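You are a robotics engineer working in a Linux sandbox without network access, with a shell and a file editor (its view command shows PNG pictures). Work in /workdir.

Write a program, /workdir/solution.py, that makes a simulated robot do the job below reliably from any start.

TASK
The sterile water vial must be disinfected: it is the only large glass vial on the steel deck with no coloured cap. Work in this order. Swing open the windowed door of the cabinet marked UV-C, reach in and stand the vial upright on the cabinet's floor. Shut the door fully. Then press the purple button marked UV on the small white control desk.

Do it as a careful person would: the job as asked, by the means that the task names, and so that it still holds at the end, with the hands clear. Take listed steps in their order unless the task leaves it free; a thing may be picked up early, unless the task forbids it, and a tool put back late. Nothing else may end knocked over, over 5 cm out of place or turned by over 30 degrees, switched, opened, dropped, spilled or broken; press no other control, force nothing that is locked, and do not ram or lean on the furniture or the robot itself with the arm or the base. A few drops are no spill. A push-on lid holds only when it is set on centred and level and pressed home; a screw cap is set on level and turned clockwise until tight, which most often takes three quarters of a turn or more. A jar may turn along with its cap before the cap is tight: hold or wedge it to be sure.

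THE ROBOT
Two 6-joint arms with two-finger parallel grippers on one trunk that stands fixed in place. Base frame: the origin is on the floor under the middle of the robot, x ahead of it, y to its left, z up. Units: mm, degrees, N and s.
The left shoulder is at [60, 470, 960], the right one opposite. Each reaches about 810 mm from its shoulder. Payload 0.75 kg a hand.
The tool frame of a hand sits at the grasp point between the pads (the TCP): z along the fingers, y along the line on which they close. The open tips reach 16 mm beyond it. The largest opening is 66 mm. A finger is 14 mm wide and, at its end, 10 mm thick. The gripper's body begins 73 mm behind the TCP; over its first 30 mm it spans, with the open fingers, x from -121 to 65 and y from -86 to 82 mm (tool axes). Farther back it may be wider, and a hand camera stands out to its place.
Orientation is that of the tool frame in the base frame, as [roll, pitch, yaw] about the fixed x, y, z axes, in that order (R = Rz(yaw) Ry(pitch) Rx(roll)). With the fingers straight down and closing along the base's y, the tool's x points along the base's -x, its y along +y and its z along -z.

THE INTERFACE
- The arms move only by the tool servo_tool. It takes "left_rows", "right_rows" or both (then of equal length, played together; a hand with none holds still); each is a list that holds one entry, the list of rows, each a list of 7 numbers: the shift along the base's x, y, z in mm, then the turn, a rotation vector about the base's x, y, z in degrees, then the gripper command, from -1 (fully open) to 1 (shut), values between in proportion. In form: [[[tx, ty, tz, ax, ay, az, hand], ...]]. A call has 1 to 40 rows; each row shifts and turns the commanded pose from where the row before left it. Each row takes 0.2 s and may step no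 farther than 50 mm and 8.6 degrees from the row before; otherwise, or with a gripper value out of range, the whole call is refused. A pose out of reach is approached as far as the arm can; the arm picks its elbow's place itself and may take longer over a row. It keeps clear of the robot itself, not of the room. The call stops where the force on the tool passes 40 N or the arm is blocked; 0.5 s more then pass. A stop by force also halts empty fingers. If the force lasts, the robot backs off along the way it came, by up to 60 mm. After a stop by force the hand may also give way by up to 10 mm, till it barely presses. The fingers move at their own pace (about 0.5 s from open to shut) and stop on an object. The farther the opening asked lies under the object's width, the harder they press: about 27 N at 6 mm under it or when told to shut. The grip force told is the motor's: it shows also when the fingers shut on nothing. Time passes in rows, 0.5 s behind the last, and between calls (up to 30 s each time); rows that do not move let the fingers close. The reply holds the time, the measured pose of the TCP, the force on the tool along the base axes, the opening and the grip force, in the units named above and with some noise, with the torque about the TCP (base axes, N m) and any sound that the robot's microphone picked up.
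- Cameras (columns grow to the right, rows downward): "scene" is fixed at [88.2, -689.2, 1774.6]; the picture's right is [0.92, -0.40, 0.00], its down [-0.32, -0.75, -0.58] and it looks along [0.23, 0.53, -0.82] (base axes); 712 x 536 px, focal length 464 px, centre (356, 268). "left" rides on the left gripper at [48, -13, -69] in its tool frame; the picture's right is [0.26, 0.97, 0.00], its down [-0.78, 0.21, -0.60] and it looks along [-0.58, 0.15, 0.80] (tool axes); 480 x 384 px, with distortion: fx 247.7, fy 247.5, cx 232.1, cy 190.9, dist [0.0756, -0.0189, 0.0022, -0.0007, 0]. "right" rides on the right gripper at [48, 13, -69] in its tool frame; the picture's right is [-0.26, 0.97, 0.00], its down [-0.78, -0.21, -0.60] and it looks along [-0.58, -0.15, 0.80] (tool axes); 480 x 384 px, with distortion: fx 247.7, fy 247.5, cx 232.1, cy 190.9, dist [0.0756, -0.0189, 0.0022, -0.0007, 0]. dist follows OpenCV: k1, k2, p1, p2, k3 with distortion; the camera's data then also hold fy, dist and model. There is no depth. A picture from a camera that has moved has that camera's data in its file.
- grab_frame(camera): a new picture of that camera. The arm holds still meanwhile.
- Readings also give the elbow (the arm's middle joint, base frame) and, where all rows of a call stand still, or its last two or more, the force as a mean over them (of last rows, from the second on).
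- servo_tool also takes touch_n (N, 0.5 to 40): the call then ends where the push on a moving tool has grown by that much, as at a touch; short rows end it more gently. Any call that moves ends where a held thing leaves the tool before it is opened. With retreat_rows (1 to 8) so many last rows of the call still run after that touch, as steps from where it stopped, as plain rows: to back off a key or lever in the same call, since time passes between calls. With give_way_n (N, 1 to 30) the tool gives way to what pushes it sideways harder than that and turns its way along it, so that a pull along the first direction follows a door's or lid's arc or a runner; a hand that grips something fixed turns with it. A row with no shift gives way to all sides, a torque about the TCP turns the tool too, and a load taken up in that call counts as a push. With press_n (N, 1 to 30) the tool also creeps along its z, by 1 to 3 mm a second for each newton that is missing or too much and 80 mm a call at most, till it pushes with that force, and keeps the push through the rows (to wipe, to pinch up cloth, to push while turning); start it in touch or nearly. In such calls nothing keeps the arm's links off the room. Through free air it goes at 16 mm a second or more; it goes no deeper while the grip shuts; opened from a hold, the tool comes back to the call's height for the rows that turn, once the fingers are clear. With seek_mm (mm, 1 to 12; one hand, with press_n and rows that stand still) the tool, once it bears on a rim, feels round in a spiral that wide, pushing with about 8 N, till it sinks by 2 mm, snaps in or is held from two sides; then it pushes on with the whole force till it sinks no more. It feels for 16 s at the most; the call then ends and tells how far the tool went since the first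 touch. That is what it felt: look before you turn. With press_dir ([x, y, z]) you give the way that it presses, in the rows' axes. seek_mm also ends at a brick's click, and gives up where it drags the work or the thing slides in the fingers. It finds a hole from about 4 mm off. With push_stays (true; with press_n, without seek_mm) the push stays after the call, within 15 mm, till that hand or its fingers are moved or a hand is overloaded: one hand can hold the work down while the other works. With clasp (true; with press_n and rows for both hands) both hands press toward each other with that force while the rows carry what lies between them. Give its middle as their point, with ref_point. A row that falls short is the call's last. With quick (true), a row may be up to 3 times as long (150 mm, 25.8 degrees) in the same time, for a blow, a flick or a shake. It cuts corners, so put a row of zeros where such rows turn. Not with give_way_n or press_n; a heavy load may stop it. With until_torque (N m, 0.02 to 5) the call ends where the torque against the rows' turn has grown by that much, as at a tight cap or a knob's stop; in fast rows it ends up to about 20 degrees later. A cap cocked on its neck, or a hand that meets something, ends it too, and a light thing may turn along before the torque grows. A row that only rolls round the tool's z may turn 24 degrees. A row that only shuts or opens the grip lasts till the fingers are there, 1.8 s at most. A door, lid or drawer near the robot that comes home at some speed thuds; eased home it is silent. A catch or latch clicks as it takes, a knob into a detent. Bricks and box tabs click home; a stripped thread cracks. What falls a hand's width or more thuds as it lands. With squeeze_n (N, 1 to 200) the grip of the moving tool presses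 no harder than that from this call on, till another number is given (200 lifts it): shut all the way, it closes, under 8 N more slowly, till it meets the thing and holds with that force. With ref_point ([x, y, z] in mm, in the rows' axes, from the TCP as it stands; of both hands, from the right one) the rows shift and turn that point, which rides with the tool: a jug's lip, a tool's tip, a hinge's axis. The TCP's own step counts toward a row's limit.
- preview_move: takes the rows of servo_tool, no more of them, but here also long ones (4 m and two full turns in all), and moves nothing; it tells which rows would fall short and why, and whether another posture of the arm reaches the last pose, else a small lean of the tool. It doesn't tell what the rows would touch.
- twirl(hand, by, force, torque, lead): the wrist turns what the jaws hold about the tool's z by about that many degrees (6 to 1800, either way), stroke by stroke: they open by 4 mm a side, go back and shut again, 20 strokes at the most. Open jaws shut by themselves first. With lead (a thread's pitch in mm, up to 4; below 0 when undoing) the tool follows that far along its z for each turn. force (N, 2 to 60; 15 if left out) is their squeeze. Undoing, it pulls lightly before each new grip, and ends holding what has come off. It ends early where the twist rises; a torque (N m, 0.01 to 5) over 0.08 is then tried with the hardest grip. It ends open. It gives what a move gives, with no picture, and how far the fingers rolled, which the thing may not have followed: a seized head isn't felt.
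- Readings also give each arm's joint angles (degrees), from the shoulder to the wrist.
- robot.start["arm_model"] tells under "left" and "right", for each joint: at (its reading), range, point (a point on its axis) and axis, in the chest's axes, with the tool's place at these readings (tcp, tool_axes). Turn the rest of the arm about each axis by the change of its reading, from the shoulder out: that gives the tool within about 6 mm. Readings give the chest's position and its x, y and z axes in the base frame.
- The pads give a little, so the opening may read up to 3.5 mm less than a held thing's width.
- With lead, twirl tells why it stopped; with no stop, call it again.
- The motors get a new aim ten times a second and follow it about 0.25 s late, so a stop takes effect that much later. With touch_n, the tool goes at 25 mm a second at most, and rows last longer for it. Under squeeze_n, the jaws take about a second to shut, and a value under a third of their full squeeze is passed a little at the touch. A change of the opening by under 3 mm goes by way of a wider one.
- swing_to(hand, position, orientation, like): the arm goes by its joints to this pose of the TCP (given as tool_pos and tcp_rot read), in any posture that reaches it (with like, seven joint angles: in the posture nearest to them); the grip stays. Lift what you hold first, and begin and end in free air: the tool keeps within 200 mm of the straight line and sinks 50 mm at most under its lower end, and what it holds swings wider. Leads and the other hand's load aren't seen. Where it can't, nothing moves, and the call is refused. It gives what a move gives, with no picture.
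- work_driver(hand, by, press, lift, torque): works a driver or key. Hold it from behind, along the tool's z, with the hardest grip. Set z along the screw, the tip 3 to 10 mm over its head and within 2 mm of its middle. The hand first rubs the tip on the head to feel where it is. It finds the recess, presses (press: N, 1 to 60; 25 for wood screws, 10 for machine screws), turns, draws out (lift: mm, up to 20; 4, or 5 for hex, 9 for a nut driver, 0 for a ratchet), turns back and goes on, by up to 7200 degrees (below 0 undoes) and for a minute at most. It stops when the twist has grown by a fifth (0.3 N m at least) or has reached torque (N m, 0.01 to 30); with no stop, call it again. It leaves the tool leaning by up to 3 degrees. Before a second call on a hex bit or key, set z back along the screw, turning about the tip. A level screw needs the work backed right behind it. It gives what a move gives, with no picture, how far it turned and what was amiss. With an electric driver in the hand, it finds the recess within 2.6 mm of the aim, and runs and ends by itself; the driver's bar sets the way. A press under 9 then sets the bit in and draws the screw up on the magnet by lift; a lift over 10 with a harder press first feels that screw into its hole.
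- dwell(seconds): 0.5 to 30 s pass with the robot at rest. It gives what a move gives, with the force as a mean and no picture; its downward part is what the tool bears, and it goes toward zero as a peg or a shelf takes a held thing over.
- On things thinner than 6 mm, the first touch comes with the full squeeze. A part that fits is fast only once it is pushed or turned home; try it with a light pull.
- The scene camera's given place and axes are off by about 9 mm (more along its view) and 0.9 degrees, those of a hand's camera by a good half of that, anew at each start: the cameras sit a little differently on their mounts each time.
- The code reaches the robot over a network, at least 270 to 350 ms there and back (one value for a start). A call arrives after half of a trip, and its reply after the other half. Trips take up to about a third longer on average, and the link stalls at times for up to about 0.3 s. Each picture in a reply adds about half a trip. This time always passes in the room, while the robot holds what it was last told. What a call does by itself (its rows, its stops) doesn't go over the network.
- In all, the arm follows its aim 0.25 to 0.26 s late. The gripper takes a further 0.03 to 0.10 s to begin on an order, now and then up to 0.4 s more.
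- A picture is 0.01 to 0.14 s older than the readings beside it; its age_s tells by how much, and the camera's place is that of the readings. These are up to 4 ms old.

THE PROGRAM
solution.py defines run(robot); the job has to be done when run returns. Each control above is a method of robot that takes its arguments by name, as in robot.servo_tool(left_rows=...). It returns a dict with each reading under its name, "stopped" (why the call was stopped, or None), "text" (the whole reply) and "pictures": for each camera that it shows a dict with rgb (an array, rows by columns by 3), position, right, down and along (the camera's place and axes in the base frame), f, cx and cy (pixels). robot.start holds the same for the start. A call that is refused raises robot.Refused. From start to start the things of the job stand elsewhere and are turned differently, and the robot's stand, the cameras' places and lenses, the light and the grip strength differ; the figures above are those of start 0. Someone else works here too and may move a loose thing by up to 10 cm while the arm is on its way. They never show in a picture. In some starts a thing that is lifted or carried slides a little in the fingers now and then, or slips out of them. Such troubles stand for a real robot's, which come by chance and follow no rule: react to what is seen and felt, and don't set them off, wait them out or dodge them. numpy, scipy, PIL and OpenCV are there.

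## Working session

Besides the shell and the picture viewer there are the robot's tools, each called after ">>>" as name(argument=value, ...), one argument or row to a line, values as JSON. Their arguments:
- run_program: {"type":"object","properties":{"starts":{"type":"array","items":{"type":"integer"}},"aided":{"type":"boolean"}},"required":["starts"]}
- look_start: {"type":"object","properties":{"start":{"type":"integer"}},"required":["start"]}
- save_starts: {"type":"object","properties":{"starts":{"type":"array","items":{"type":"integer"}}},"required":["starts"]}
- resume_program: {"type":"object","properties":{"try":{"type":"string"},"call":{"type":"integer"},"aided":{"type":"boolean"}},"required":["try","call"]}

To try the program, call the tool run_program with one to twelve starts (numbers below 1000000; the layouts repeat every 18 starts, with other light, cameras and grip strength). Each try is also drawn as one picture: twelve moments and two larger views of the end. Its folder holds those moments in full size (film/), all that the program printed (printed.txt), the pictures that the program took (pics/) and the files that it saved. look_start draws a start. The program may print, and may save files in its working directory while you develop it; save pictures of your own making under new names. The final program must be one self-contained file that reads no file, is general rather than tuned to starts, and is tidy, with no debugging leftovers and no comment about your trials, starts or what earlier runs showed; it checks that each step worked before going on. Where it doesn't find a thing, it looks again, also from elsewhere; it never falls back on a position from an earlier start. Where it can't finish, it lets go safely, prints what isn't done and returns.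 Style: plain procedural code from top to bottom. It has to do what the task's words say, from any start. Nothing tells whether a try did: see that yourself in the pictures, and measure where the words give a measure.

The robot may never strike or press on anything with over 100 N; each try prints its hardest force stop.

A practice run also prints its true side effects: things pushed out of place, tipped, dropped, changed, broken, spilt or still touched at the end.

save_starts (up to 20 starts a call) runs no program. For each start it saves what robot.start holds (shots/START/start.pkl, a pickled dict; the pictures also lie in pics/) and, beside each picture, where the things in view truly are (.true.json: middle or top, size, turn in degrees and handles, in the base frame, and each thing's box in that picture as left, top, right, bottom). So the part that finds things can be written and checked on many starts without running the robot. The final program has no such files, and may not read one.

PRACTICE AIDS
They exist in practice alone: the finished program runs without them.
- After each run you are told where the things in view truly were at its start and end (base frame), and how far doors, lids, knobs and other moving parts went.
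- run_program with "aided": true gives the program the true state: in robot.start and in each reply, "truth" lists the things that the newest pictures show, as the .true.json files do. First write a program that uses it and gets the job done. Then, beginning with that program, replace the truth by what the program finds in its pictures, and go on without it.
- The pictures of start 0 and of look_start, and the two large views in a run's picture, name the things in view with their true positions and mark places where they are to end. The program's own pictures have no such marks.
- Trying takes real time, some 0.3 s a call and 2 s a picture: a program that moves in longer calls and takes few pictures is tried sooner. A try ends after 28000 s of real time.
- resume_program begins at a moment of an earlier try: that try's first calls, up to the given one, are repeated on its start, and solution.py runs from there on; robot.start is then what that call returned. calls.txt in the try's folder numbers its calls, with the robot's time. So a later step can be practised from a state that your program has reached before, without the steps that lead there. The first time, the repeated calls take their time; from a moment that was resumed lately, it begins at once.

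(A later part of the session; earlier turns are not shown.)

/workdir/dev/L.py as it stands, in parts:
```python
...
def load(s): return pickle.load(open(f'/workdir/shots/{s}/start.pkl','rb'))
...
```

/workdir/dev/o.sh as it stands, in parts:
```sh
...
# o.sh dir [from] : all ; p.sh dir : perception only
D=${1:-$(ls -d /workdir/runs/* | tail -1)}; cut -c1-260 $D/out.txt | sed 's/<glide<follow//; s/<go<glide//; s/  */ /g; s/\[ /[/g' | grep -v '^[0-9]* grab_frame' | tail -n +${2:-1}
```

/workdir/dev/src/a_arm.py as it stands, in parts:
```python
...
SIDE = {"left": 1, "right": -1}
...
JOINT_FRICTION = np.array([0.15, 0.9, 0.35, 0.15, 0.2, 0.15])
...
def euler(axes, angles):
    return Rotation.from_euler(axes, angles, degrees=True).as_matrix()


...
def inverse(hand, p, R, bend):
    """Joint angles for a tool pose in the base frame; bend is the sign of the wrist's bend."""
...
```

```bash
cd /workdir/dev; cat src/d_job.py ov.py
```

```text
# ---------------------------------------------------------------- the cell and the door

LOOKOUT = np.array([-200.0, 440, 1090]), facing(0, 80)
LEVEL_REST = np.array([-150.0, 440, 1050]), facing(0, 10)
RIGHT_REST = np.array([-220.0, 100, 1030]), facing(30, 30)
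DOOR_WIDE = 80.0
DOOR_SWEEP = 335.0


def find_cell():
    """Find the desk by its buttons, then take the measure of the cell with the left hand's camera."""
    view = make_view("left", job.robot.start["pictures"]["left"])
    lookouts = [(300, 300, 1120), (300, 100, 1120), (300, 500, 1120), (250, 250, 1180)]
    while (button := spot_uv_button(view)) is None:
        if not lookouts:
            raise Trouble("the control desk was not found")
        go("left", lookouts.pop(0), facing(0, 85))
        view = look("left")
    job.cell[:2] = (button - UV_BUTTON)[:2]
    calibrate(view)
    seen = 0
    for p, yaw, pitch in (((-200, 420, 1090), 0, 80), ((-200, 330, 1040), -20, 50), ((-160, 250, 1000), -15, 45)):
        go("left", p, facing(yaw, pitch))
        seen += calibrate(look("left"))
    if seen < 2:
        raise Trouble("the cabinet was not recognised")
    go("left", *LOOKOUT)


def face_door():
    """Bring the right hand before the door and take the measure of that arm."""
    make_view("right", job.robot.start["pictures"]["right"])
    go("right", in_cell((310, -400, 1100)), facing(15, 90))
    look("right")
    swing("right", in_cell((330, -200, 1100)), facing(45, 1), -1)
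    seen = 0
    for p, yaw, pitch in (((-200, 150, 1050), 25, 35), ((-170, 210, 980), 20, 30), ((-200, 190, 1020), 20, 40)):
        go("right", p, facing(yaw, pitch))
        seen += calibrate(look("right"))
    if seen < 2:
        raise Trouble("the right hand's camera did not find the door")
    go("right", *RIGHT_REST)


def at_handle(angle, back=4):
    """The right hand's pose at the handle of the door when that stands at the given angle."""
    R = facing(angle + 20, 10)
    return euler("z", angle) @ HANDLE - back * R[:, 2], R


def hand_angle():
    """The angle of the door whose handle lies in the right hand."""
    p, R = pose("right")
    x, y, _ = p + 4 * R[:, 2]
    return np.degrees(np.arctan2(HANDLE[0], HANDLE[1]) - np.arctan2(x, y))


def take_handle(angle):
    for attempt in range(3):
        set_jaws("right", 44)
        go("right", *at_handle(angle, 60), within=4)
        if attempt or angle:
            angle = max(0, see_door_angle(look("right"), angle))
        go("right", *at_handle(angle, 25), within=3, step=12)
        go("right", *at_handle(angle), within=2.5, step=8)
        if 5 < set_jaws("right", 0) < 14:
            return
    raise Trouble("the door's handle could not be gripped")


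def leave_handle():
    angle = hand_angle()
    set_jaws("right", 44)
    go("right", *at_handle(angle, 70), step=12)
    set_jaws("right", WIDE)


def swing_door(goal, step):
    """Lead the door along its arc; where that is stopped, go on more slowly, with a new grip if need be."""
    for _ in range(3):
        angles = np.linspace(hand_angle(), goal, int(abs(goal - hand_angle()) / 3) + 2)[1:]
        stopped = glide("right", [at_handle(angle) for angle in angles], step, learn=False)
        if has_lost_hold("right"):
            take_handle(hand_angle())
        elif not stopped or abs(hand_angle() - goal) < 1:
            return
        step /= 2
    raise Trouble("the door does not move freely")


def open_door():
    take_handle(0)
    job.door_open = True
    swing_door(5, 8)
    swing_door(DOOR_WIDE, 20)
    if hand_angle() < DOOR_WIDE - 8:
        raise Trouble("the door did not open far enough")


def shut_door():
    """Ease the door home, let go of it, and see that it stays there."""
    swing_door(5, 20)
    for overshoot in (0, 0.5, 1):
        swing_door(-overshoot, 5)
        leave_handle()
        go("right", *RIGHT_REST)
        go("left", (-170, 400, 1040), facing(-25, 60))
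        view = look("left")
        calibrate(view, None)
        angle = see_door_angle(view, 0)
        go("left", *LOOKOUT)
        if angle < 1:
            job.door_open = False
            return
        take_handle(angle)
    raise Trouble("the door does not stay shut")


# ---------------------------------------------------------------- the vial

def rest_left(bend):
    """Bring the left hand, which is clear of the vial, to rest with its fingers down (1) or level (-1)."""
    arm = job.arms["left"]
    if arm.bend > 0:
        go("left", *LOOKOUT)
    else:
        p, R = pose("left")
        if p[2] < 930:
            go("left", [min(p[0], -60), p[1], 950], R, step=15)
        sweep("left", *LEVEL_REST)
    if arm.bend != bend:
        swing("left", *(LOOKOUT if bend > 0 else LEVEL_REST), bend)


def find_vial():
    """Look for the vial from above, then from close by. Returns where its foot stands."""
    rest_left(1)
    for x, y, pitch in ((-200, 440, 90), (-170, 600, 90), (-230, 290, 90), (-260, 470, 100), (-170, 720, 90),
                        (-260, 620, 100), (-200, 360, 70)):
        go("left", (x, y, 1090), facing(0, pitch))
        foot, score = vial_on_deck(look("left"))
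        if score > 0.33:
            go("left", (min(foot[0] - 15, -140), max(foot[1], 240), 995), facing(0, 85))
            view = look("left")
            foot, score = vial_on_deck(view)
            if score > 0.45 and cap_is_bare(view, foot):
                return foot
    raise Trouble("no vial without a coloured cap was seen standing on the deck")


def confirm_vial(foot, reach, wary):
    """Look from the side whether the vial still stands at foot. Returns its place, set right mainly across
    the line of sight, or None. Unless wary, only a clear sight of it elsewhere counts against the place."""
    seen, score = vial_near(look("left"), foot, reach)
    ahead = heading(pose("left")[1])
    if np.linalg.norm(seen - foot) < 18 and score > 0.28:
        return foot + (seen - foot) * [1, 1, 0] - 0.7 * ahead * ((seen - foot) @ ahead)
    return None if wary or score > 0.4 else foot


def close_in(foot, margin, wary):
    """Bring the jaws round the vial, looking at it at each stage. False if it is no longer there."""
    yaw, pitch = plan_grasp(foot, margin)
    R = facing(yaw, pitch)
    sweep("left", *plan_hover(foot, yaw, pitch))
    foot = confirm_vial(foot, 60, wary)
    for short in (STAND_OFF, 35, 0):
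        if foot is not None:
            go("left", holding(foot, R, short), R, within=2.5, step=12 if short > 50 else 8)
            foot = confirm_vial(foot, 30, wary)
    job.grip = np.array([GRIP_LEAD, pose("left")[0][2] - DECK_Z, pitch])
    return foot is not None


def take_vial():
    """Find the vial, grip it from the side and lift it off the deck."""
    before = np.zeros(3)
    for _ in range(5):
        foot = find_vial()
        rest_left(-1)
        go("left", (-170, 400, 1010), facing(-10, 45))
        calibrate(look("left"), None)
        go("left", (-170, 400, 1010), facing(-10, 20))
        if close_in(foot, 8, wary=np.linalg.norm(foot - before) > 8):
            if abs(set_jaws("left", 0) - 2 * VIAL_RADIUS) < 5:
                p, R = pose("left")
                return go("left", p + 15 * UP, R, step=6)
            set_jaws("left", WIDE)
        before = foot
    raise Trouble("the vial could not be gripped")


def check_grip():
    """See whether the vial has slid in the jaws. True if the grip is still a sound one."""
    if has_lost_hold("left"):
        raise Trouble("the vial slipped out of the fingers")
    grip, score = vial_in_hand(look("left"))
    change = grip - job.grip
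    if score > 0.33:
        job.grip += change * [abs(change[0]) > 6, change[1] > 2, abs(change[2]) > 7]
    lead, height, pitch = job.grip
    return -10 < lead < 17 and height < 71 and 10 < pitch < 40


def set_down(p, yaw, floor):
    """Lower the vial onto the floor below p until that bears it, and open the jaws."""
    _, height, pitch = job.grip
    p, R = np.r_[p[:2], floor + height], facing(yaw, pitch)
    go("left", p + 9 * UP, R, within=3, step=8)
    for sink in range(-4, 29, 4):
        stopped = follow("left", [joints_for("left", p - sink * UP, R)] * 3, learn=False)
        above = pose("left")[0][2] - p[2]
        if stopped or above + sink > (7 if above < 4 else 18):
            break
    follow("left", [joints_for("left", p + (above - 3) * UP, R)] * 3, learn=False)
    set_jaws("left", WIDE)


def move_vial_aside():
    """Take the vial out of the door's way."""
    take_vial()
    p, R = pose("left")
    aside = np.array([min(p[0], -90), 450, p[2]])
    go("left", aside, R, step=15, via=[(aside * [1, 0, 1] + p * [0, 1, 0], R)])
    check_grip()
    set_down(aside, yaw_of(R), DECK_Z)


def carry_in():
    """Carry the vial over the sill and set it down in the cabinet. If it has slid too far in the jaws
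    before that, it is set back on the deck."""
    if check_grip():
        p, R = pose("left")
        via, before = way_to_door(np.r_[p[:2], DECK_Z + 15 + job.grip[1]], R, job.grip[2])
        go("left", *before, step=18, via=[via])
        goal, R = plan_reach(*job.grip[1:])
        go("left", doorway(goal, R) + 15 * UP, R, within=3, step=12)
        if check_grip():
            goal, R = plan_reach(*job.grip[1:])
            go("left", doorway(goal, R) + 15 * UP, R, within=3, step=8)
            go("left", goal + 12 * UP - 25 * heading(R), R, within=3, step=10)
            check_grip()
            return set_down(goal, yaw_of(R), FLOOR_Z)
        go("left", doorway(goal, R) + [-50, 30, 15], R, step=12)
    p, R = pose("left")
    set_down(p, yaw_of(R), DECK_Z)


def draw_back():
    """Draw the hand back from the vial in the cabinet and look. Returns where the vial stands, or None."""
    p, R = pose("left")
    R = facing(yaw_of(R), 20)
    go("left", p - 55 * heading(R) + 3 * UP, R, step=8)
    set_jaws("left", WIDE)
    go("left", np.r_[(p - 55 * heading(R))[:2], FLOOR_Z + 65], R, step=8)
    foot, score = vial_near(look("left"), np.r_[(p + 20 * heading(R))[:2], FLOOR_Z], 45)
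    return foot if score > 0.38 else None


def push_deeper(foot):
    """Slide the standing vial away from the sill with the fingertips, low down so that it does not tip."""
    goal, R = plan_reach(29, 20)
    goal = goal + R[:, 1] * ((foot - goal) @ R[:, 1])
    while joints_for("left", goal, R)[1] > 68:
        goal = goal - heading(R)
    set_jaws("left", 22)
    go("left", foot + 29 * UP - 55 * heading(R), R, within=3, step=8)
    go("left", goal, R, step=5)


def stand_vial_inside():
    for _ in range(4):
        try:
            take_vial()
            carry_in()
        except Trouble:
            if not has_lost_hold("left"):
                raise
            set_jaws("left", WIDE)
        if pose("left")[0][0] < -20:
            continue
        foot = draw_back()
        if foot is not None and foot[0] < 65:
            push_deeper(foot)
            foot = draw_back()
        p, R = pose("left")
        go("left", (-130, 330, 980), facing(-5, 20), via=[(doorway(p, R) + 20 * UP, R)])
        if foot is not None and foot[0] > 45:
            return rest_left(1)
    raise Trouble("the vial kept slipping in the fingers")


# ---------------------------------------------------------------- the button

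def press_uv():
    """Press the purple button with the shut fingertips until it clicks, and see that the lamps come on."""
    dark = window_glow(look("right"))
    R = facing(0, 65)
    touch = UV_BUTTON + 2 * UP - R @ [9, 0, 16]
    for _ in range(3):
        go("left", touch + [-70, 0, 110], R)
        calibrate(look("left"))
        set_jaws("left", 0)
        go("left", touch + 35 * UP, R, within=3)
        go("left", touch + 10 * UP, R, within=1.5, step=6)
        clicks = job.clicks
        for depth in range(-3, 16, 3):
            if follow("left", [joints_for("left", touch - depth * UP, R)] * 2, learn=False) or job.clicks > clicks:
                break
        go("left", touch + 35 * UP, R, step=10)
        set_jaws("left", WIDE)
        go("left", *LOOKOUT)
        if window_glow(look("right")) > 1.4 * dark:
            return
    raise Trouble("the lamps did not come on")


# ---------------------------------------------------------------- the job

def let_go():
    """Set down the vial if it is held, open both hands and draw them back."""
    for hand in SIDE:
        try:
            p, R = pose(hand)
            if hand == "right" and job.arms[hand].holding:
                leave_handle()
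            elif job.arms[hand].holding and not has_lost_hold(hand):
                set_down(p, yaw_of(R), FLOOR_Z if p[0] > 15 else DECK_Z)
            set_jaws(hand, WIDE)
            if hand == "left" and p[2] < 930:
                go(hand, p - 60 * heading(R) + 25 * UP, R, step=10)
        except (Trouble, job.robot.Refused) as trouble:
            print(f"The {hand} hand could not be drawn back: {trouble}")


def clear_doorway():
    for _ in range(3):
        if np.hypot(*find_vial()[:2]) > DOOR_SWEEP:
            return rest_left(1)
        move_vial_aside()
    raise Trouble("the vial stands in the door's way")


def run(robot):
    begin(robot)
    steps = [("find the cabinet", find_cell), ("find its door", face_door), ("find the vial", clear_doorway),
             ("open the door", open_door), ("stand the vial inside", stand_vial_inside),
             ("shut the door", shut_door), ("press the UV button", press_uv)]
    for done, (_, step) in enumerate(steps):
        try:
            step()
        except (Trouble, robot.Refused) as trouble:
            print(f"Stopped: {trouble}. Not done: {', '.join(name for name, _ in steps[done:])}.")
            return let_go()
    print("The vial stands in the cabinet, the door is shut and the UV lamps are on.")

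# ======== development overlay
import pickle
np.set_printoptions(precision=1,suppress=True,linewidth=170)
LOG=[];OUT=open('out.txt','w')
def note(*a): print(*a,file=OUT,flush=True)
class Spy:
    def __init__(s,robot): s.r=robot;s.start=robot.start;s.Refused=robot.Refused;LOG.append(('start',{},robot.start,None))
    def __getattr__(s,n):
        def f(**k):
            r=getattr(s.r,n)(**k)
            import copy,sys
            fr=sys._getframe(1);names=[]
            while fr and fr.f_code.co_name not in('run','main','_run'): names.append(fr.f_code.co_name);fr=fr.f_back
            tag='<'.join(names[-1::-1][:3])
            LOG.append((n,k,r,dict(tag=tag,cell=job.cell.copy(),arms=copy.deepcopy(job.arms))))
            h='left' if 'left_rows' in k or k.get('hand')=='left' else 'right'
            if n in('servo_tool','swing_to'):
                old=job.reply;job.reply=r;p,R=pose(h);job.reply=old
                z=R[:,2]
                note(len(LOG)-1,f"{r['clock']:.0f}",tag,h[0],p,np.degrees([np.arctan2(z[1],z[0]),np.arcsin(-z[2]),np.arcsin(R[2,1])]),'F',np.round(r[h+'_force']).astype(int),'w',r[h+'_grip_width'],r[h+'_finger_force'],'q',np.round(np.delete(r[h+'_joint angles'],2)).astype(int),'lag',job.arms[h].lag[0].round().astype(int),(r['stopped'] or '')[:90],*[l for l in r['text'].split('\n') if 'sound' in l or 'hear' in l])
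            else: note(len(LOG)-1,n,tag,k if n=='grab_frame' else r['text'][:60])
            return r
        return f
_cal=calibrate
def calibrate(view,*a,**k):
    p0,R0=tool_of(view);ok=_cal(view,*a,**k);p,R=tool_of(view)
    note('   cal',view.hand,ok,'moved',p-p0,turn_vector(R@R0.T),'cell',job.cell,'err',job.arms[view.hand].error,'mq',round(job.arms[view.hand].mount_quality,2));return ok
def tr(n,r=None): return ([t for t in (r or job.reply).get('truth',[]) if t['name']==n] or [None])[0]
_run=globals().get('run')
def run(robot):
    spy=Spy(robot)
    try: (globals().get('main') or _run)(spy)
    finally: pickle.dump(LOG,open('log.pkl','wb'))
def _truth():
    for e in LOG[::-1]:
        if e[0]=='grab_frame':
            t=tr('sterile water vial',e[2]);d=tr('ultraviolet cabinet door',job.robot.start)
            if not t or not d: return ''
            return 'TRUE',np.array([t['centre'][0]-d['pivot'][0],t['centre'][1]-d['pivot'][1],t['foot_top_z'][0]]),'tilt',t.get('tilt')
def _wrap(n):
    f=globals()[n]
    def g(*a,**k):
        r=f(*a,**k);note('  >',n,*([np.round(x,2) for x in r] if isinstance(r,tuple) else [r if r is None else np.round(r*1.0,2)]),*(_truth() if 'vial' in n else ''));return r
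    globals()[n]=g
_pg=plan_grasp
for _n in('vial_on_deck','vial_near','vial_in_hand','cap_is_bare','see_door_angle','window_glow','plan_grasp'): _wrap(_n)
```

```bash
cd /workdir; ls runs/017_start7; sed -n 30,48p runs/017_start7/out.txt | cut -c1-330; cat runs/017_start7/printed.txt | head -20; python - <<'E'
import pickle,sys
sys.path.insert(0,'dev')
L=pickle.load(open('runs/017_start7/log.pkl','rb'))
for i,e in enumerate(L):
    if e[2].get('stopped'): print(i,e[2]['text'])
E
```

```text
calls.txt
film
film.png
log.pkl
out.txt
pics
printed.txt
solution.py
22 grab_frame clear_doorway<find_vial<look {'camera': 'left'}
  > vial_on_deck [-76.8 421.6 780. ] 0.54 TRUE [-76. 422. 780.] tilt 0
  > cap_is_bare 1.0
23 41 clear_doorway<rest_left<go l [-198.2  439.  1090.4] [ 1.3 79.7  0.3] F [ 2  0 -7] w 66.0 0.1 q [ 47 -12  99  -8  86  49] lag [ 2 -1  1] 
24 43 open_door<take_handle<set_jaws r [-220.4  100.  1039.1] [30.4 29.3  0.8] F [ 1 12  0] w 44.0 0.2 q [ 77  -4 120 104 -38 -86] lag [2 2 0] 
25 46 open_door<take_handle<go r [-88.5 242.  941.5] [20.2 10.7 -0.7] F [ -5 -16   4] w 44.0 0.0 q [ 70  42  83  72 -49 -58] lag [2 2 0] 
26 47 open_door<take_handle<go r [-86.1 245.3 950.2] [19.9  9.9 -0.2] F [ -4 -10  -2] w 44.0 0.1 q [ 70  42  82  73 -49 -59] lag [ 3  6 10] 
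27 49 open_door<take_handle<go r [-56.2 256.7 943.5] [20.  10.1  0.2] F [ -9 -17   3] w 44.0 0.0 q [ 68  46  74  74 -46 -62] lag [ 1  6 10] 
28 50 open_door<take_handle<go r [-35.8 265.3 938. ] [19.9 10.   0.4] F [-10 -19   4] w 44.0 0.1 q [ 66  50  68  75 -44 -64] lag [ 2  6 11] 
29 52 open_door<take_handle<go r [-34.9 263.3 935. ] [20.  10.6 -0.5] F [ 8 21 -8] w 44.0 0.0 q [ 66  50  69  75 -43 -65] lag [ 2  5 13] 
30 53 open_door<take_handle<go r [-34.9 263.2 939.2] [19.9  9.9 -0.6] F [ 5  8 -8] w 44.0 0.1 q [ 66  50  69  74 -44 -65] lag [ 2  5 19] 
31 55 open_door<take_handle<set_jaws r [-36.7 264.5 939.3] [20.1 10.1 -0.2] F [ 2  4 -2] w 9.5 23.3 q [ 66  50  69  74 -44 -65] lag [ 1  6 21] 
32 57 open_door<swing_door<glide r [-57.6 260.3 938.9] [24.6 10.   0.2] F [ 9 19 -4] w 9.5 23.2 q [ 67  45  77  67 -42 -57] lag [ 1  6 21] 
33 62 open_door<swing_door<glide r [-261.5   40.5  942.6] [92.8 10.2  1. ] F [ 0 -3 -1] w 10.1 23.0 q [ 35   9 146 -67 -66  20] lag [ 1  6 21] stopped in row 26 (right hand): the force on the tool passed its limit at 40 N (the readin
34 65 open_door<swing_door<glide r [-264.5   13.9  943.7] [99.3 10.4  1.2] F [ -6  -2 -14] w 10.0 23.0 q [ 27   9 146 -81 -71  23] lag [ 1  6 21] 
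35 66 stand_vial_inside<take_vial<find_vial l [-200.5  440.  1091.1] [-0.7 80.1 -0.1] F [ 3 -4  6] w 66.0 0.0 q [ 47 -12  99  -8  87  49] lag [0 0 1] 
36 68 stand_vial_inside<take_vial<find_vial l [-198.5  437.7 1085. ] [145.7  89.4   0.3] F [-10   7  -8] w 66.0 0.1 q [42 -7 94 -1 94 44] lag [1 0 0] 
37 grab_frame stand_vial_inside<take_vial<find_vial {'camera': 'left'}
  > vial_on_deck [-76.4 422.  780. ] 0.54 TRUE [-76. 422. 780.] tilt 0
The vial stands in the cabinet, the door is shut and the UV lamps are on.
33 clock: 62.5
left_tool_pos: [298.2, 256.3, 1091.2]
left_tcp_rot: [179.9, 11.4, -178.1]
left_force: [-1.4, 2.7, -3.2]
left_moment: [-0.28, -0.19, -0.09]
left_grip_width: 66.0
left_finger_force: 0.1
left_joint angles: [47.2, -12.4, 0.0, 98.4, -8.6, 86.6, 49.1]
left_elbow: [55.2, 473.8, 1263.6]
right_tool_pos: [235.4, -144.6, 927.6]
right_tcp_rot: [-166.7, 76.6, -72.2]
right_force: [-0.4, -2.7, -1.3]
right_moment: [0.32, -0.16, 0.24]
right_grip_width: 10.1
right_finger_force: 23.0
right_joint angles: [34.7, 9.3, 0.0, 146.4, -66.9, -65.8, 19.6]
right_elbow: [146.7, -408.0, 1246.9]
right joints allow a turn about the tool's z of: [150.0, -190.0]
chest position: [0.0, -0.1, 959.9]
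chest axes: [[1.0, 0.0, 0.0], [0.0, 1.0, 0.0], [0.0, 0.0, 1.0]]
stops so far: 1, the hardest at 40 N
stopped in row 26 (right hand): the force on the tool passed its limit at 40 N (the readings are from after the stop); the commanded pose is now the measured one
81 clock: 151.9
left_tool_pos: [295.9, 258.0, 1082.3]
left_tcp_rot: [179.4, 10.2, -178.3]
left_force: [-1.0, 1.7, -3.1]
left_moment: [-0.37, -0.21, -0.06]
left_grip_width: 65.9
left_finger_force: 0.1
left_joint angles: [47.0, -12.2, 0.0, 99.7, -8.1, 86.2, 48.8]
left_elbow: [57.0, 473.1, 1265.5]
right_tool_pos: [460.7, 93.3, 938.5]
right_tcp_rot: [-157.1, 77.9, -134.3]
right_force: [5.5, 15.7, -1.3]
right_moment: [0.03, -0.1, -0.55]
right_grip_width: 9.8
right_finger_force: 22.9
right_joint angles: [65.8, 49.5, 0.0, 66.8, 78.3, -43.6, -68.4]
right_elbow: [169.4, -228.0, 1107.3]
right joints allow a turn about the tool's z of: [240.0, -100.0]
chest position: [-0.1, -0.2, 959.9]
chest axes: [[1.0, 0.0, 0.0001], [0.0, 1.0, 0.0001], [-0.0001, -0.0001, 1.0]]
heard: click
stops so far: 2, the hardest at 40 N
stopped in row 5 (right hand): the force on the tool passed its limit at 40 N (the readings are from after the stop); the commanded pose is now the measured one
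```

```bash
cd /workdir; for s in 5 7 8 10 11 15; do echo == $s; grep -E 'swing_door|leave_handle|see_door' runs/017_start$s/out.txt | sed 's/  */ /g' | cut -c1-200; done; cat runs/017_start7/calls.txt | sed -n 30,36p
```

```text
== 5
30 54 open_door<swing_door<glide r [-56.8 261. 940.3] [24.9 9.9 -0.2] F [ 8 19 -6] w 9.6 30.7 q [ 67 44 79 67 -44 -53] lag [4 5 9] 
31 60 open_door<swing_door<glide r [-269.2 8.8 940.5] [100.6 10.2 1.1] F [-9 -3 -6] w 9.9 31.5 q [ 26 9 147 -82 -75 24] lag [4 5 9] 
78 153 shut_door<swing_door<glide r [-59.5 260.2 940.5] [25.4 9.9 -0. ] F [ -8 -19 6] w 9.6 30.2 q [ 67 44 80 66 -44 -52] lag [4 5 9] 
79 155 shut_door<swing_door<glide r [-36.1 264.4 940.3] [20.1 9.9 -0.2] F [-13 -25 5] w 9.6 31.0 q [ 66 48 71 74 -46 -60] lag [4 5 9] heard: click
80 157 shut_door<leave_handle<set_jaws r [-35.2 265.3 941.5] [19.9 10. -0.1] F [ -8 -19 4] w 43.9 0.1 q [ 66 48 70 75 -46 -60] lag [4 5 9] 
81 159 shut_door<leave_handle<go r [-97.6 244. 948.6] [20.1 9.9 -0.9] F [ 9 20 -7] w 43.9 0.1 q [ 72 40 85 73 -52 -54] lag [4 5 9] 
82 161 shut_door<leave_handle<set_jaws r [-98. 243.7 948.9] [20.1 10. -0.8] F [ 6 17 -8] w 65.9 0.1 q [ 72 40 85 73 -52 -54] lag [ 5 3 12] 
 > see_door_angle -0.0
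== 7
32 57 open_door<swing_door<glide r [-57.6 260.3 938.9] [24.6 10. 0.2] F [ 9 19 -4] w 9.5 23.2 q [ 67 45 77 67 -42 -57] lag [ 1 6 21] 
33 62 open_door<swing_door<glide r [-261.5 40.5 942.6] [92.8 10.2 1. ] F [ 0 -3 -1] w 10.1 23.0 q [ 35 9 146 -67 -66 20] lag [ 1 6 21] stopped in row 26 (right hand): the force on the tool passed its 
34 65 open_door<swing_door<glide r [-264.5 13.9 943.7] [99.3 10.4 1.2] F [ -6 -2 -14] w 10.0 23.0 q [ 27 9 146 -81 -71 23] lag [ 1 6 21] 
80 150 shut_door<swing_door<glide r [-49.5 261.9 946.1] [24. 10.6 0.4] F [ -5 -19 5] w 9.8 22.9 q [ 66 46 75 70 -41 -60] lag [ 1 6 21] 
81 152 shut_door<swing_door<glide r [-33.4 265.3 945.9] [19.1 11. 0.1] F [ 6 16 -1] w 9.8 22.9 q [ 66 50 67 78 -44 -68] lag [ 1 6 21] stopped in row 5 (right hand): the force on the tool passed its li
82 154 shut_door<leave_handle<set_jaws r [-34.2 265.5 944. ] [19.6 11. 0.2] F [ 5 12 -1] w 43.6 0.0 q [ 66 49 67 78 -43 -67] lag [ 1 6 21] 
83 156 shut_door<leave_handle<go r [-92.6 249.2 965.9] [20.1 9.8 2. ] F [ 8 19 -6] w 43.6 0.2 q [ 71 40 81 75 -49 -60] lag [ 1 6 21] 
84 158 shut_door<leave_handle<set_jaws r [-93. 249.3 967.2] [20. 9.8 2. ] F [ 8 17 -6] w 65.9 0.2 q [ 71 40 81 75 -49 -60] lag [-1 0 7] 
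 > see_door_angle 0.2
== 8
30 53 open_door<swing_door<glide r [-57.1 260.3 940. ] [24.7 10.1 -0.1] F [ 8 17 -6] w 10.0 24.3 q [ 64 43 80 74 -45 -50] lag [4 5 8] 
31 60 open_door<swing_door<glide r [-268.5 10.9 940.3] [100.4 10. 1.8] F [ -7 0 -10] w 10.1 24.0 q [ 23 9 147 -75 -75 27] lag [4 5 8] 
77 155 shut_door<swing_door<glide r [-57.5 260.1 939.9] [24.8 10.4 -0.1] F [ -8 -15 4] w 10.0 23.9 q [ 64 43 80 74 -44 -50] lag [4 5 8] 
78 157 shut_door<swing_door<glide r [-37.9 263.8 939.8] [19.8 10.5 -0.2] F [-15 -25 5] w 10.0 23.4 q [ 64 47 72 82 -47 -58] lag [4 5 8] heard: click
79 159 shut_door<leave_handle<set_jaws r [-34.8 263.9 939.9] [19.4 10.2 -0.1] F [ -8 -16 4] w 43.8 0.1 q [ 64 47 72 82 -47 -58] lag [4 5 8] 
80 161 shut_door<leave_handle<go r [-97.8 241.7 948.2] [20.2 10.5 -0.2] F [ 7 17 -8] w 43.8 0.1 q [ 69 38 87 80 -52 -51] lag [4 5 8] 
81 163 shut_door<leave_handle<set_jaws r [-97.7 241.4 949.2] [20.1 10.3 -0.3] F [ 4 12 -6] w 66.0 0.1 q [ 69 38 87 80 -52 -51] lag [ 3 4 12] 
 > see_door_angle -0.0
== 10
30 54 open_door<swing_door<glide r [-57.9 260.9 939.4] [24.7 9.6 -0.3] F [ 9 21 -6] w 9.8 28.0 q [ 68 45 78 67 -46 -55] lag [ 5 3 11] 
31 60 open_door<swing_door<glide r [-265.1 33.7 937.5] [94.7 11.1 0.5] F [-1 -4 2] w 9.8 28.1 q [ 35 8 148 -70 -68 22] lag [ 5 3 11] stopped in row 26 (right hand): the force on the tool passed its li
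32 62 open_door<swing_door<glide r [-267. 11.5 937.2] [100. 11.4 1.1] F [-14 -3 -2] w 9.9 27.5 q [ 29 8 147 -82 -72 25] lag [ 5 3 11] 
78 159 shut_door<swing_door<glide r [-51.2 262.1 939.6] [23.8 10.8 -0.1] F [ -7 -18 6] w 9.9 27.3 q [ 68 46 76 70 -45 -58] lag [ 5 3 11] 
79 160 shut_door<swing_door<glide r [-35.8 264.9 939.7] [19.2 11. -0.2] F [ 2 11 0] w 9.9 28.4 q [ 68 49 68 77 -48 -65] lag [ 5 3 11] stopped in row 5 (right hand): the force on the tool passed its li
80 162 shut_door<leave_handle<set_jaws r [-36.4 266.3 938.4] [19.7 11.3 -0.1] F [ 2 8 -1] w 43.8 0.0 q [ 68 49 68 77 -47 -65] lag [ 5 3 11] 
81 165 shut_door<leave_handle<go r [-90.9 245.8 958. ] [19.7 10.7 0.4] F [ 7 20 -7] w 43.8 0.0 q [ 72 40 82 75 -52 -59] lag [ 5 3 11] 
82 166 shut_door<leave_handle<set_jaws r [-90.8 245.3 958.3] [19.6 10.7 0.3] F [ 5 17 -8] w 65.8 0.0 q [ 72 40 82 75 -52 -59] lag [-1 -1 5] 
 > see_door_angle -0.0
== 11
31 54 open_door<swing_door<glide r [-55.8 260.8 942.6] [25.2 10. -0. ] F [11 16 -6] w 9.9 29.1 q [ 59 40 86 57 -40 -42] lag [ 5 4 12] 
32 60 open_door<swing_door<glide r [-268.4 9.9 942.8] [100.6 9.5 1.1] F [-11 0 -6] w 9.9 29.3 q [ 12 12 141 -95 -82 29] lag [ 5 4 12] 
86 168 shut_door<swing_door<glide r [-59.8 260.2 942.5] [25.2 9.9 0. ] F [ -8 -15 5] w 9.9 29.1 q [ 60 40 87 56 -41 -42] lag [ 5 4 12] 
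87 170 shut_door<swing_door<glide r [-36.4 264.4 942.4] [20.1 9.8 -0.1] F [-13 -19 5] w 9.9 28.7 q [ 59 44 78 65 -42 -50] lag [ 5 4 12] heard: click
88 173 shut_door<leave_handle<set_jaws r [-36.4 264.3 942.4] [20.1 9.9 -0.2] F [ 1 3 -1] w 43.8 0.0 q [ 59 44 78 65 -42 -50] lag [ 5 4 12] 
89 175 shut_door<leave_handle<go r [-95.8 243.3 952.4] [20.4 10.1 -0.2] F [ 8 16 -7] w 43.8 0.0 q [ 64 35 93 64 -48 -45] lag [ 5 4 12] 
90 177 shut_door<leave_handle<set_jaws r [-96.3 243.6 952.5] [20.4 10.1 -0.2] F [ 9 15 -6] w 65.7 0.0 q [ 64 35 93 64 -48 -45] lag [ 3 2 12] 
 > see_door_angle -0.0
== 15
32 56 open_door<swing_door<glide r [-56.3 260.9 941.3] [24.9 9.7 0.2] F [10 16 -7] w 9.6 19.8 q [ 59 40 87 59 -42 -47] lag [4 4 8] 
33 63 open_door<swing_door<glide r [-268.2 8.7 941.1] [100.1 9.4 1.8] F [-11 -1 -14] w 10.0 19.4 q [ 11 12 142 -93 -82 25] lag [4 4 8] 
85 167 shut_door<swing_door<glide r [-59.5 259.9 941.9] [25.1 9.9 0.1] F [ -8 -15 5] w 9.8 20.0 q [ 59 39 88 59 -42 -47] lag [4 4 8] 
86 169 shut_door<swing_door<glide r [-36.2 264.1 941.6] [20.1 9.9 0.1] F [ -9 -16 6] w 9.8 19.6 q [ 59 43 80 67 -43 -55] lag [4 4 8] heard: click
87 171 shut_door<leave_handle<set_jaws r [-35.4 263. 941.3] [19.8 9.6 -0. ] F [ -8 -12 5] w 43.8 0.1 q [ 59 44 79 67 -44 -55] lag [4 4 8] 
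88 174 shut_door<leave_handle<go r [-96.2 241.7 949.9] [20. 9.9 -0.1] F [11 18 -8] w 43.8 0.1 q [ 64 35 94 66 -50 -49] lag [4 4 8] 
89 175 shut_door<leave_handle<set_jaws r [-96.6 240.9 949.5] [20. 10. -0.2] F [ 9 16 -8] w 65.7 0.1 q [ 64 35 94 66 -50 -49] lag [ 3 4 10] 
 > see_door_angle -0.0
30 52.9 s servo_tool
31 54.9 s servo_tool
32 56.7 s servo_tool
33 62.5 s servo_tool
34 64.8 s servo_tool
35 66.0 s servo_tool
36 67.5 s servo_tool
```

View /workdir/runs/017_start7/film.png

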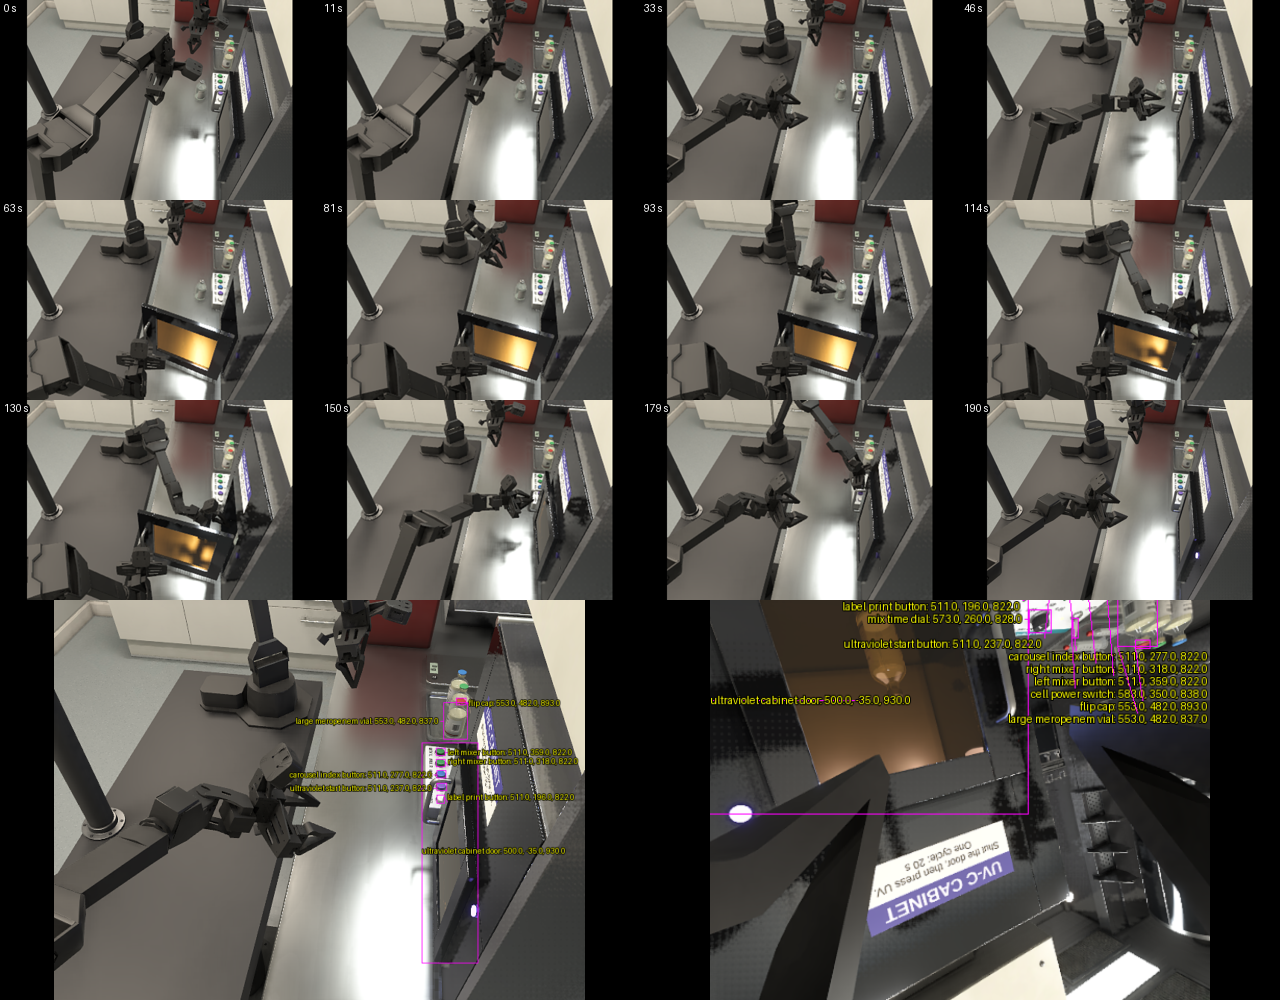

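```bash
cd /workdir/dev; cat L.py | head -30; cat > sag.py <<'E'
import pickle,glob,numpy as np
exec(open('src/a_arm.py').read())
np.set_printoptions(precision=2,suppress=True,linewidth=170)
def load(d):
    L=pickle.load(open(d+'/log.pkl','rb'));out=[]
    for i,e in enumerate(L):
        if e[0]!='servo_tool' or e[2]['stopped']: continue
        h='left' if 'left_rows' in e[1] else 'right'
        a=e[3]['arms'][h];r=e[2]
        if 'swing_door' in e[3]['tag'] or 'out of reach' in r['text']: continue
        rows=np.array(e[1][h+'_rows'][0])
        if len(rows)<4 or abs(rows[:,:6]).max()==0 or len(rows)==40: continue
        q=inverse(h,np.array(r[h+'_tool_pos']),euler('xyz',r[h+'_tcp_rot']),a.bend)
        qc=inverse(h,*a.command,a.bend)
        out.append((h,i,q,qc-q,a.drag.copy(),a.holding,e[3]['tag']))
    return out
def grav(h,q):
    # level lever arms of the hand about joints 1, 2, 3 and 4
    sign=-SIDE[h]
    upper=euler("ZY",[sign*q[0],q[1]]);fore=upper@euler("y",q[2]);w=fore@euler('z',sign*q[3]);tool=fore@euler("ZYZ",[sign*q[3],q[4],sign*q[5]])
    e=upper@[59.55,0,300];wr=e+300*fore[:,2];t=wr+110*tool[:,2]
    f=lambda ax,r:np.cross(r,[0,0,-1])@ax/300
    return np.array([f(upper[:,1],e),f(upper[:,1],300*fore[:,2]),f(upper[:,1],110*tool[:,2]),sign*f(fore[:,2],110*tool[:,2]),f(w[:,1],110*tool[:,2])])
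if __name__=='__main__':
  for d in sorted(glob.glob('../runs/017*')):
    D=load(d)
    for h in SIDE:
        S=[x for x in D if x[0]==h and not x[5]]
        G=np.array([grav(h,x[2]) for x in S]);E=np.array([x[3] for x in S]);dr=np.array([x[4] for x in S])
        o=[]
        for j,cols in ((0,[]),(1,[G[:,0]+G[:,1]+G[:,2]]),(2,[G[:,1]+G[:,2]]),(3,[G[:,3]]),(4,[G[:,4]]),(5,[])):
            A=np.c_[tuple([dr[:,j]]+cols)];c=np.linalg.lstsq(A,E[:,j],rcond=None)[0]
            o.append(f"j{j} {c} {np.std(E[:,j]-A@c):.2f}/{np.sqrt(np.mean((E[:,j]-JOINT_FRICTION[j]*dr[:,j])**2)):.2f}")
        print(d[-4:],h[0],len(S),' '.join(o))
E
python sag.py
```

```text
import pickle,json,glob,time,sys,os
exec(''.join(open(f).read() for f in sorted(glob.glob('/workdir/dev/src/*.py'))))
np.set_printoptions(precision=1,suppress=True,linewidth=170)
def load(s): return pickle.load(open(f'/workdir/shots/{s}/start.pkl','rb'))
def truth(s): return {t['name']:t for t in json.load(open(f'/workdir/shots/{s}/pics/000_scene.true.json'))['things']}
def save(n,im): cv2.imwrite(n,np.ascontiguousarray(im[...,::-1]))
def restore(LOG,i,final=True):
    """job state at log entry i (with the last calibration)"""
    s=LOG[i][3];job.cell=(LOG[-1][3] if final else s)['cell'];job.arms=s['arms']
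    if final:
        for h in SIDE:
            for k in('error','mount'): setattr(job.arms[h],k,getattr(LOG[-1][3]['arms'][h],k))
    job.reply=[e[2] for e in LOG[:i+1] if 'clock' in e[2] and 'left_tool_pos' in e[2]][-1]
def view_at(LOG,i,final=True):
    restore(LOG,i,final);h=LOG[i][1]['camera'];mq=job.arms[h].mount_quality;job.arms[h].mount_quality=1
    return make_view(h,LOG[i][2]['pictures'][h])
def ortho(v,o,ex,ey,w,h,res=2,gam=.6):
    eye,axes=camera_on(v.hand,*tool_of(v));a,b=np.meshgrid(np.arange(0,w,1/res),np.arange(0,h,1/res))
    X=np.array(o,float)+a[...,None]*ex+b[...,None]*ey;uv=pixels(v.picture,(X-eye)@axes).astype(np.float32)
    return (255*(cv2.remap(v.picture['rgb'],uv[...,0],uv[...,1],cv2.INTER_CUBIC)/255.)**gam).astype(np.uint8)
def overlay(v,P,sc=2,gam=.6,col=(255,255,0),im=None,r=1):
    eye,axes=camera_on(v.hand,*tool_of(v));uv=pixels(v.picture,(np.array(P,float)-eye)@axes)
    if im is None: im=cv2.resize((255*(v.picture['rgb']/255.)**gam).astype(np.uint8),None,fx=sc,fy=sc,interpolation=cv2.INTER_CUBIC)
    for u in uv:
        if abs(u).max()<1500: cv2.circle(im,tuple(((u*sc+(sc-1)/2)*16).astype(int)),int(16*r),col,-1,cv2.LINE_AA,4)
    return im
rt10 l 25 j0 [0.16] 0.16/0.17 j1 [ 0.95 -0.44] 0.54/0.75 j2 [ 0.33 -0.29] 0.38/0.47 j3 [0.28 0.31] 0.25/0.28 j4 [0.24 0.28] 0.31/0.32 j5 [0.17] 0.37/0.38
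rt10 r 10 j0 [-0.06] 0.44/0.66 j1 [ 1.   -0.04] 0.27/0.29 j2 [ 1.36 -0.59] 0.78/1.59 j3 [0.27 5.59] 1.17/1.71 j4 [0.37 2.14] 0.38/0.52 j5 [0.25] 1.27/1.73
rt11 l 29 j0 [0.09] 0.33/0.34 j1 [ 1.22 -0.08] 0.77/0.85 j2 [ 0.29 -0.62] 1.04/1.22 j3 [0.29 1.07] 0.99/1.06 j4 [0.23 0.02] 0.41/0.41 j5 [0.15] 1.32/1.51
rt11 r 10 j0 [-0.06] 0.45/0.67 j1 [ 0.84 -0.1 ] 0.36/0.40 j2 [ 1.03 -0.92] 0.55/1.44 j3 [0.45 8.29] 0.37/1.64 j4 [0.26 4.98] 0.55/0.98 j5 [0.55] 0.87/1.58
rt15 l 24 j0 [0.09] 0.51/0.59 j1 [1.   0.05] 0.82/0.84 j2 [ 0.31 -0.55] 0.78/0.96 j3 [ 0.26 -0.67] 0.69/0.76 j4 [0.34 1.22] 0.53/0.60 j5 [0.07] 1.04/1.15
rt15 r 10 j0 [-0.03] 0.43/0.58 j1 [0.78 0.1 ] 0.38/0.43 j2 [ 0.93 -1.18] 0.65/1.65 j3 [ 0.36 10.73] 0.32/2.07 j4 [0.33 4.48] 0.35/0.79 j5 [0.53] 0.95/1.82
art5 l 25 j0 [0.14] 0.30/0.30 j1 [ 0.75 -0.41] 0.64/0.82 j2 [ 0.45 -0.14] 0.38/0.42 j3 [ 0.22 -0.54] 0.39/0.43 j4 [0.22 0.74] 0.43/0.45 j5 [0.11] 0.42/0.43
art5 r 10 j0 [0.02] 0.23/0.64 j1 [ 1.29 -0.03] 0.21/0.42 j2 [ 0.89 -1.16] 0.84/1.77 j3 [0.35 8.77] 0.29/1.92 j4 [0.27 4.76] 0.32/0.75 j5 [0.49] 0.33/1.71
art7 l 24 j0 [0.15] 0.30/0.30 j1 [ 1.01 -0.3 ] 0.36/0.52 j2 [ 0.32 -0.43] 0.53/0.67 j3 [0.13 0.57] 0.40/0.41 j4 [0.25 0.6 ] 0.25/0.28 j5 [0.11] 0.42/0.43
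art7 r 10 j0 [0.1] 0.63/0.63 j1 [ 0.85 -0.02] 0.43/0.43 j2 [ 1.38 -0.8 ] 0.42/1.54 j3 [-0.03  5.99] 0.94/1.56 j4 [0.45 2.84] 0.49/0.67 j5 [0.1] 1.13/1.38
art8 l 26 j0 [0.13] 0.23/0.24 j1 [ 0.98 -0.43] 0.53/0.73 j2 [ 0.34 -0.18] 0.45/0.49 j3 [ 0.23 -0.83] 0.30/0.36 j4 [ 0.18 -0.1 ] 0.29/0.30 j5 [0.14] 0.47/0.60
art8 r 10 j0 [0.09] 0.42/0.68 j1 [ 0.99 -0.1 ] 0.35/0.39 j2 [ 0.95 -0.79] 0.65/1.31 j3 [0.43 8.57] 0.30/1.82 j4 [0.15 6.5 ] 0.71/1.13 j5 [0.39] 0.69/1.55
```

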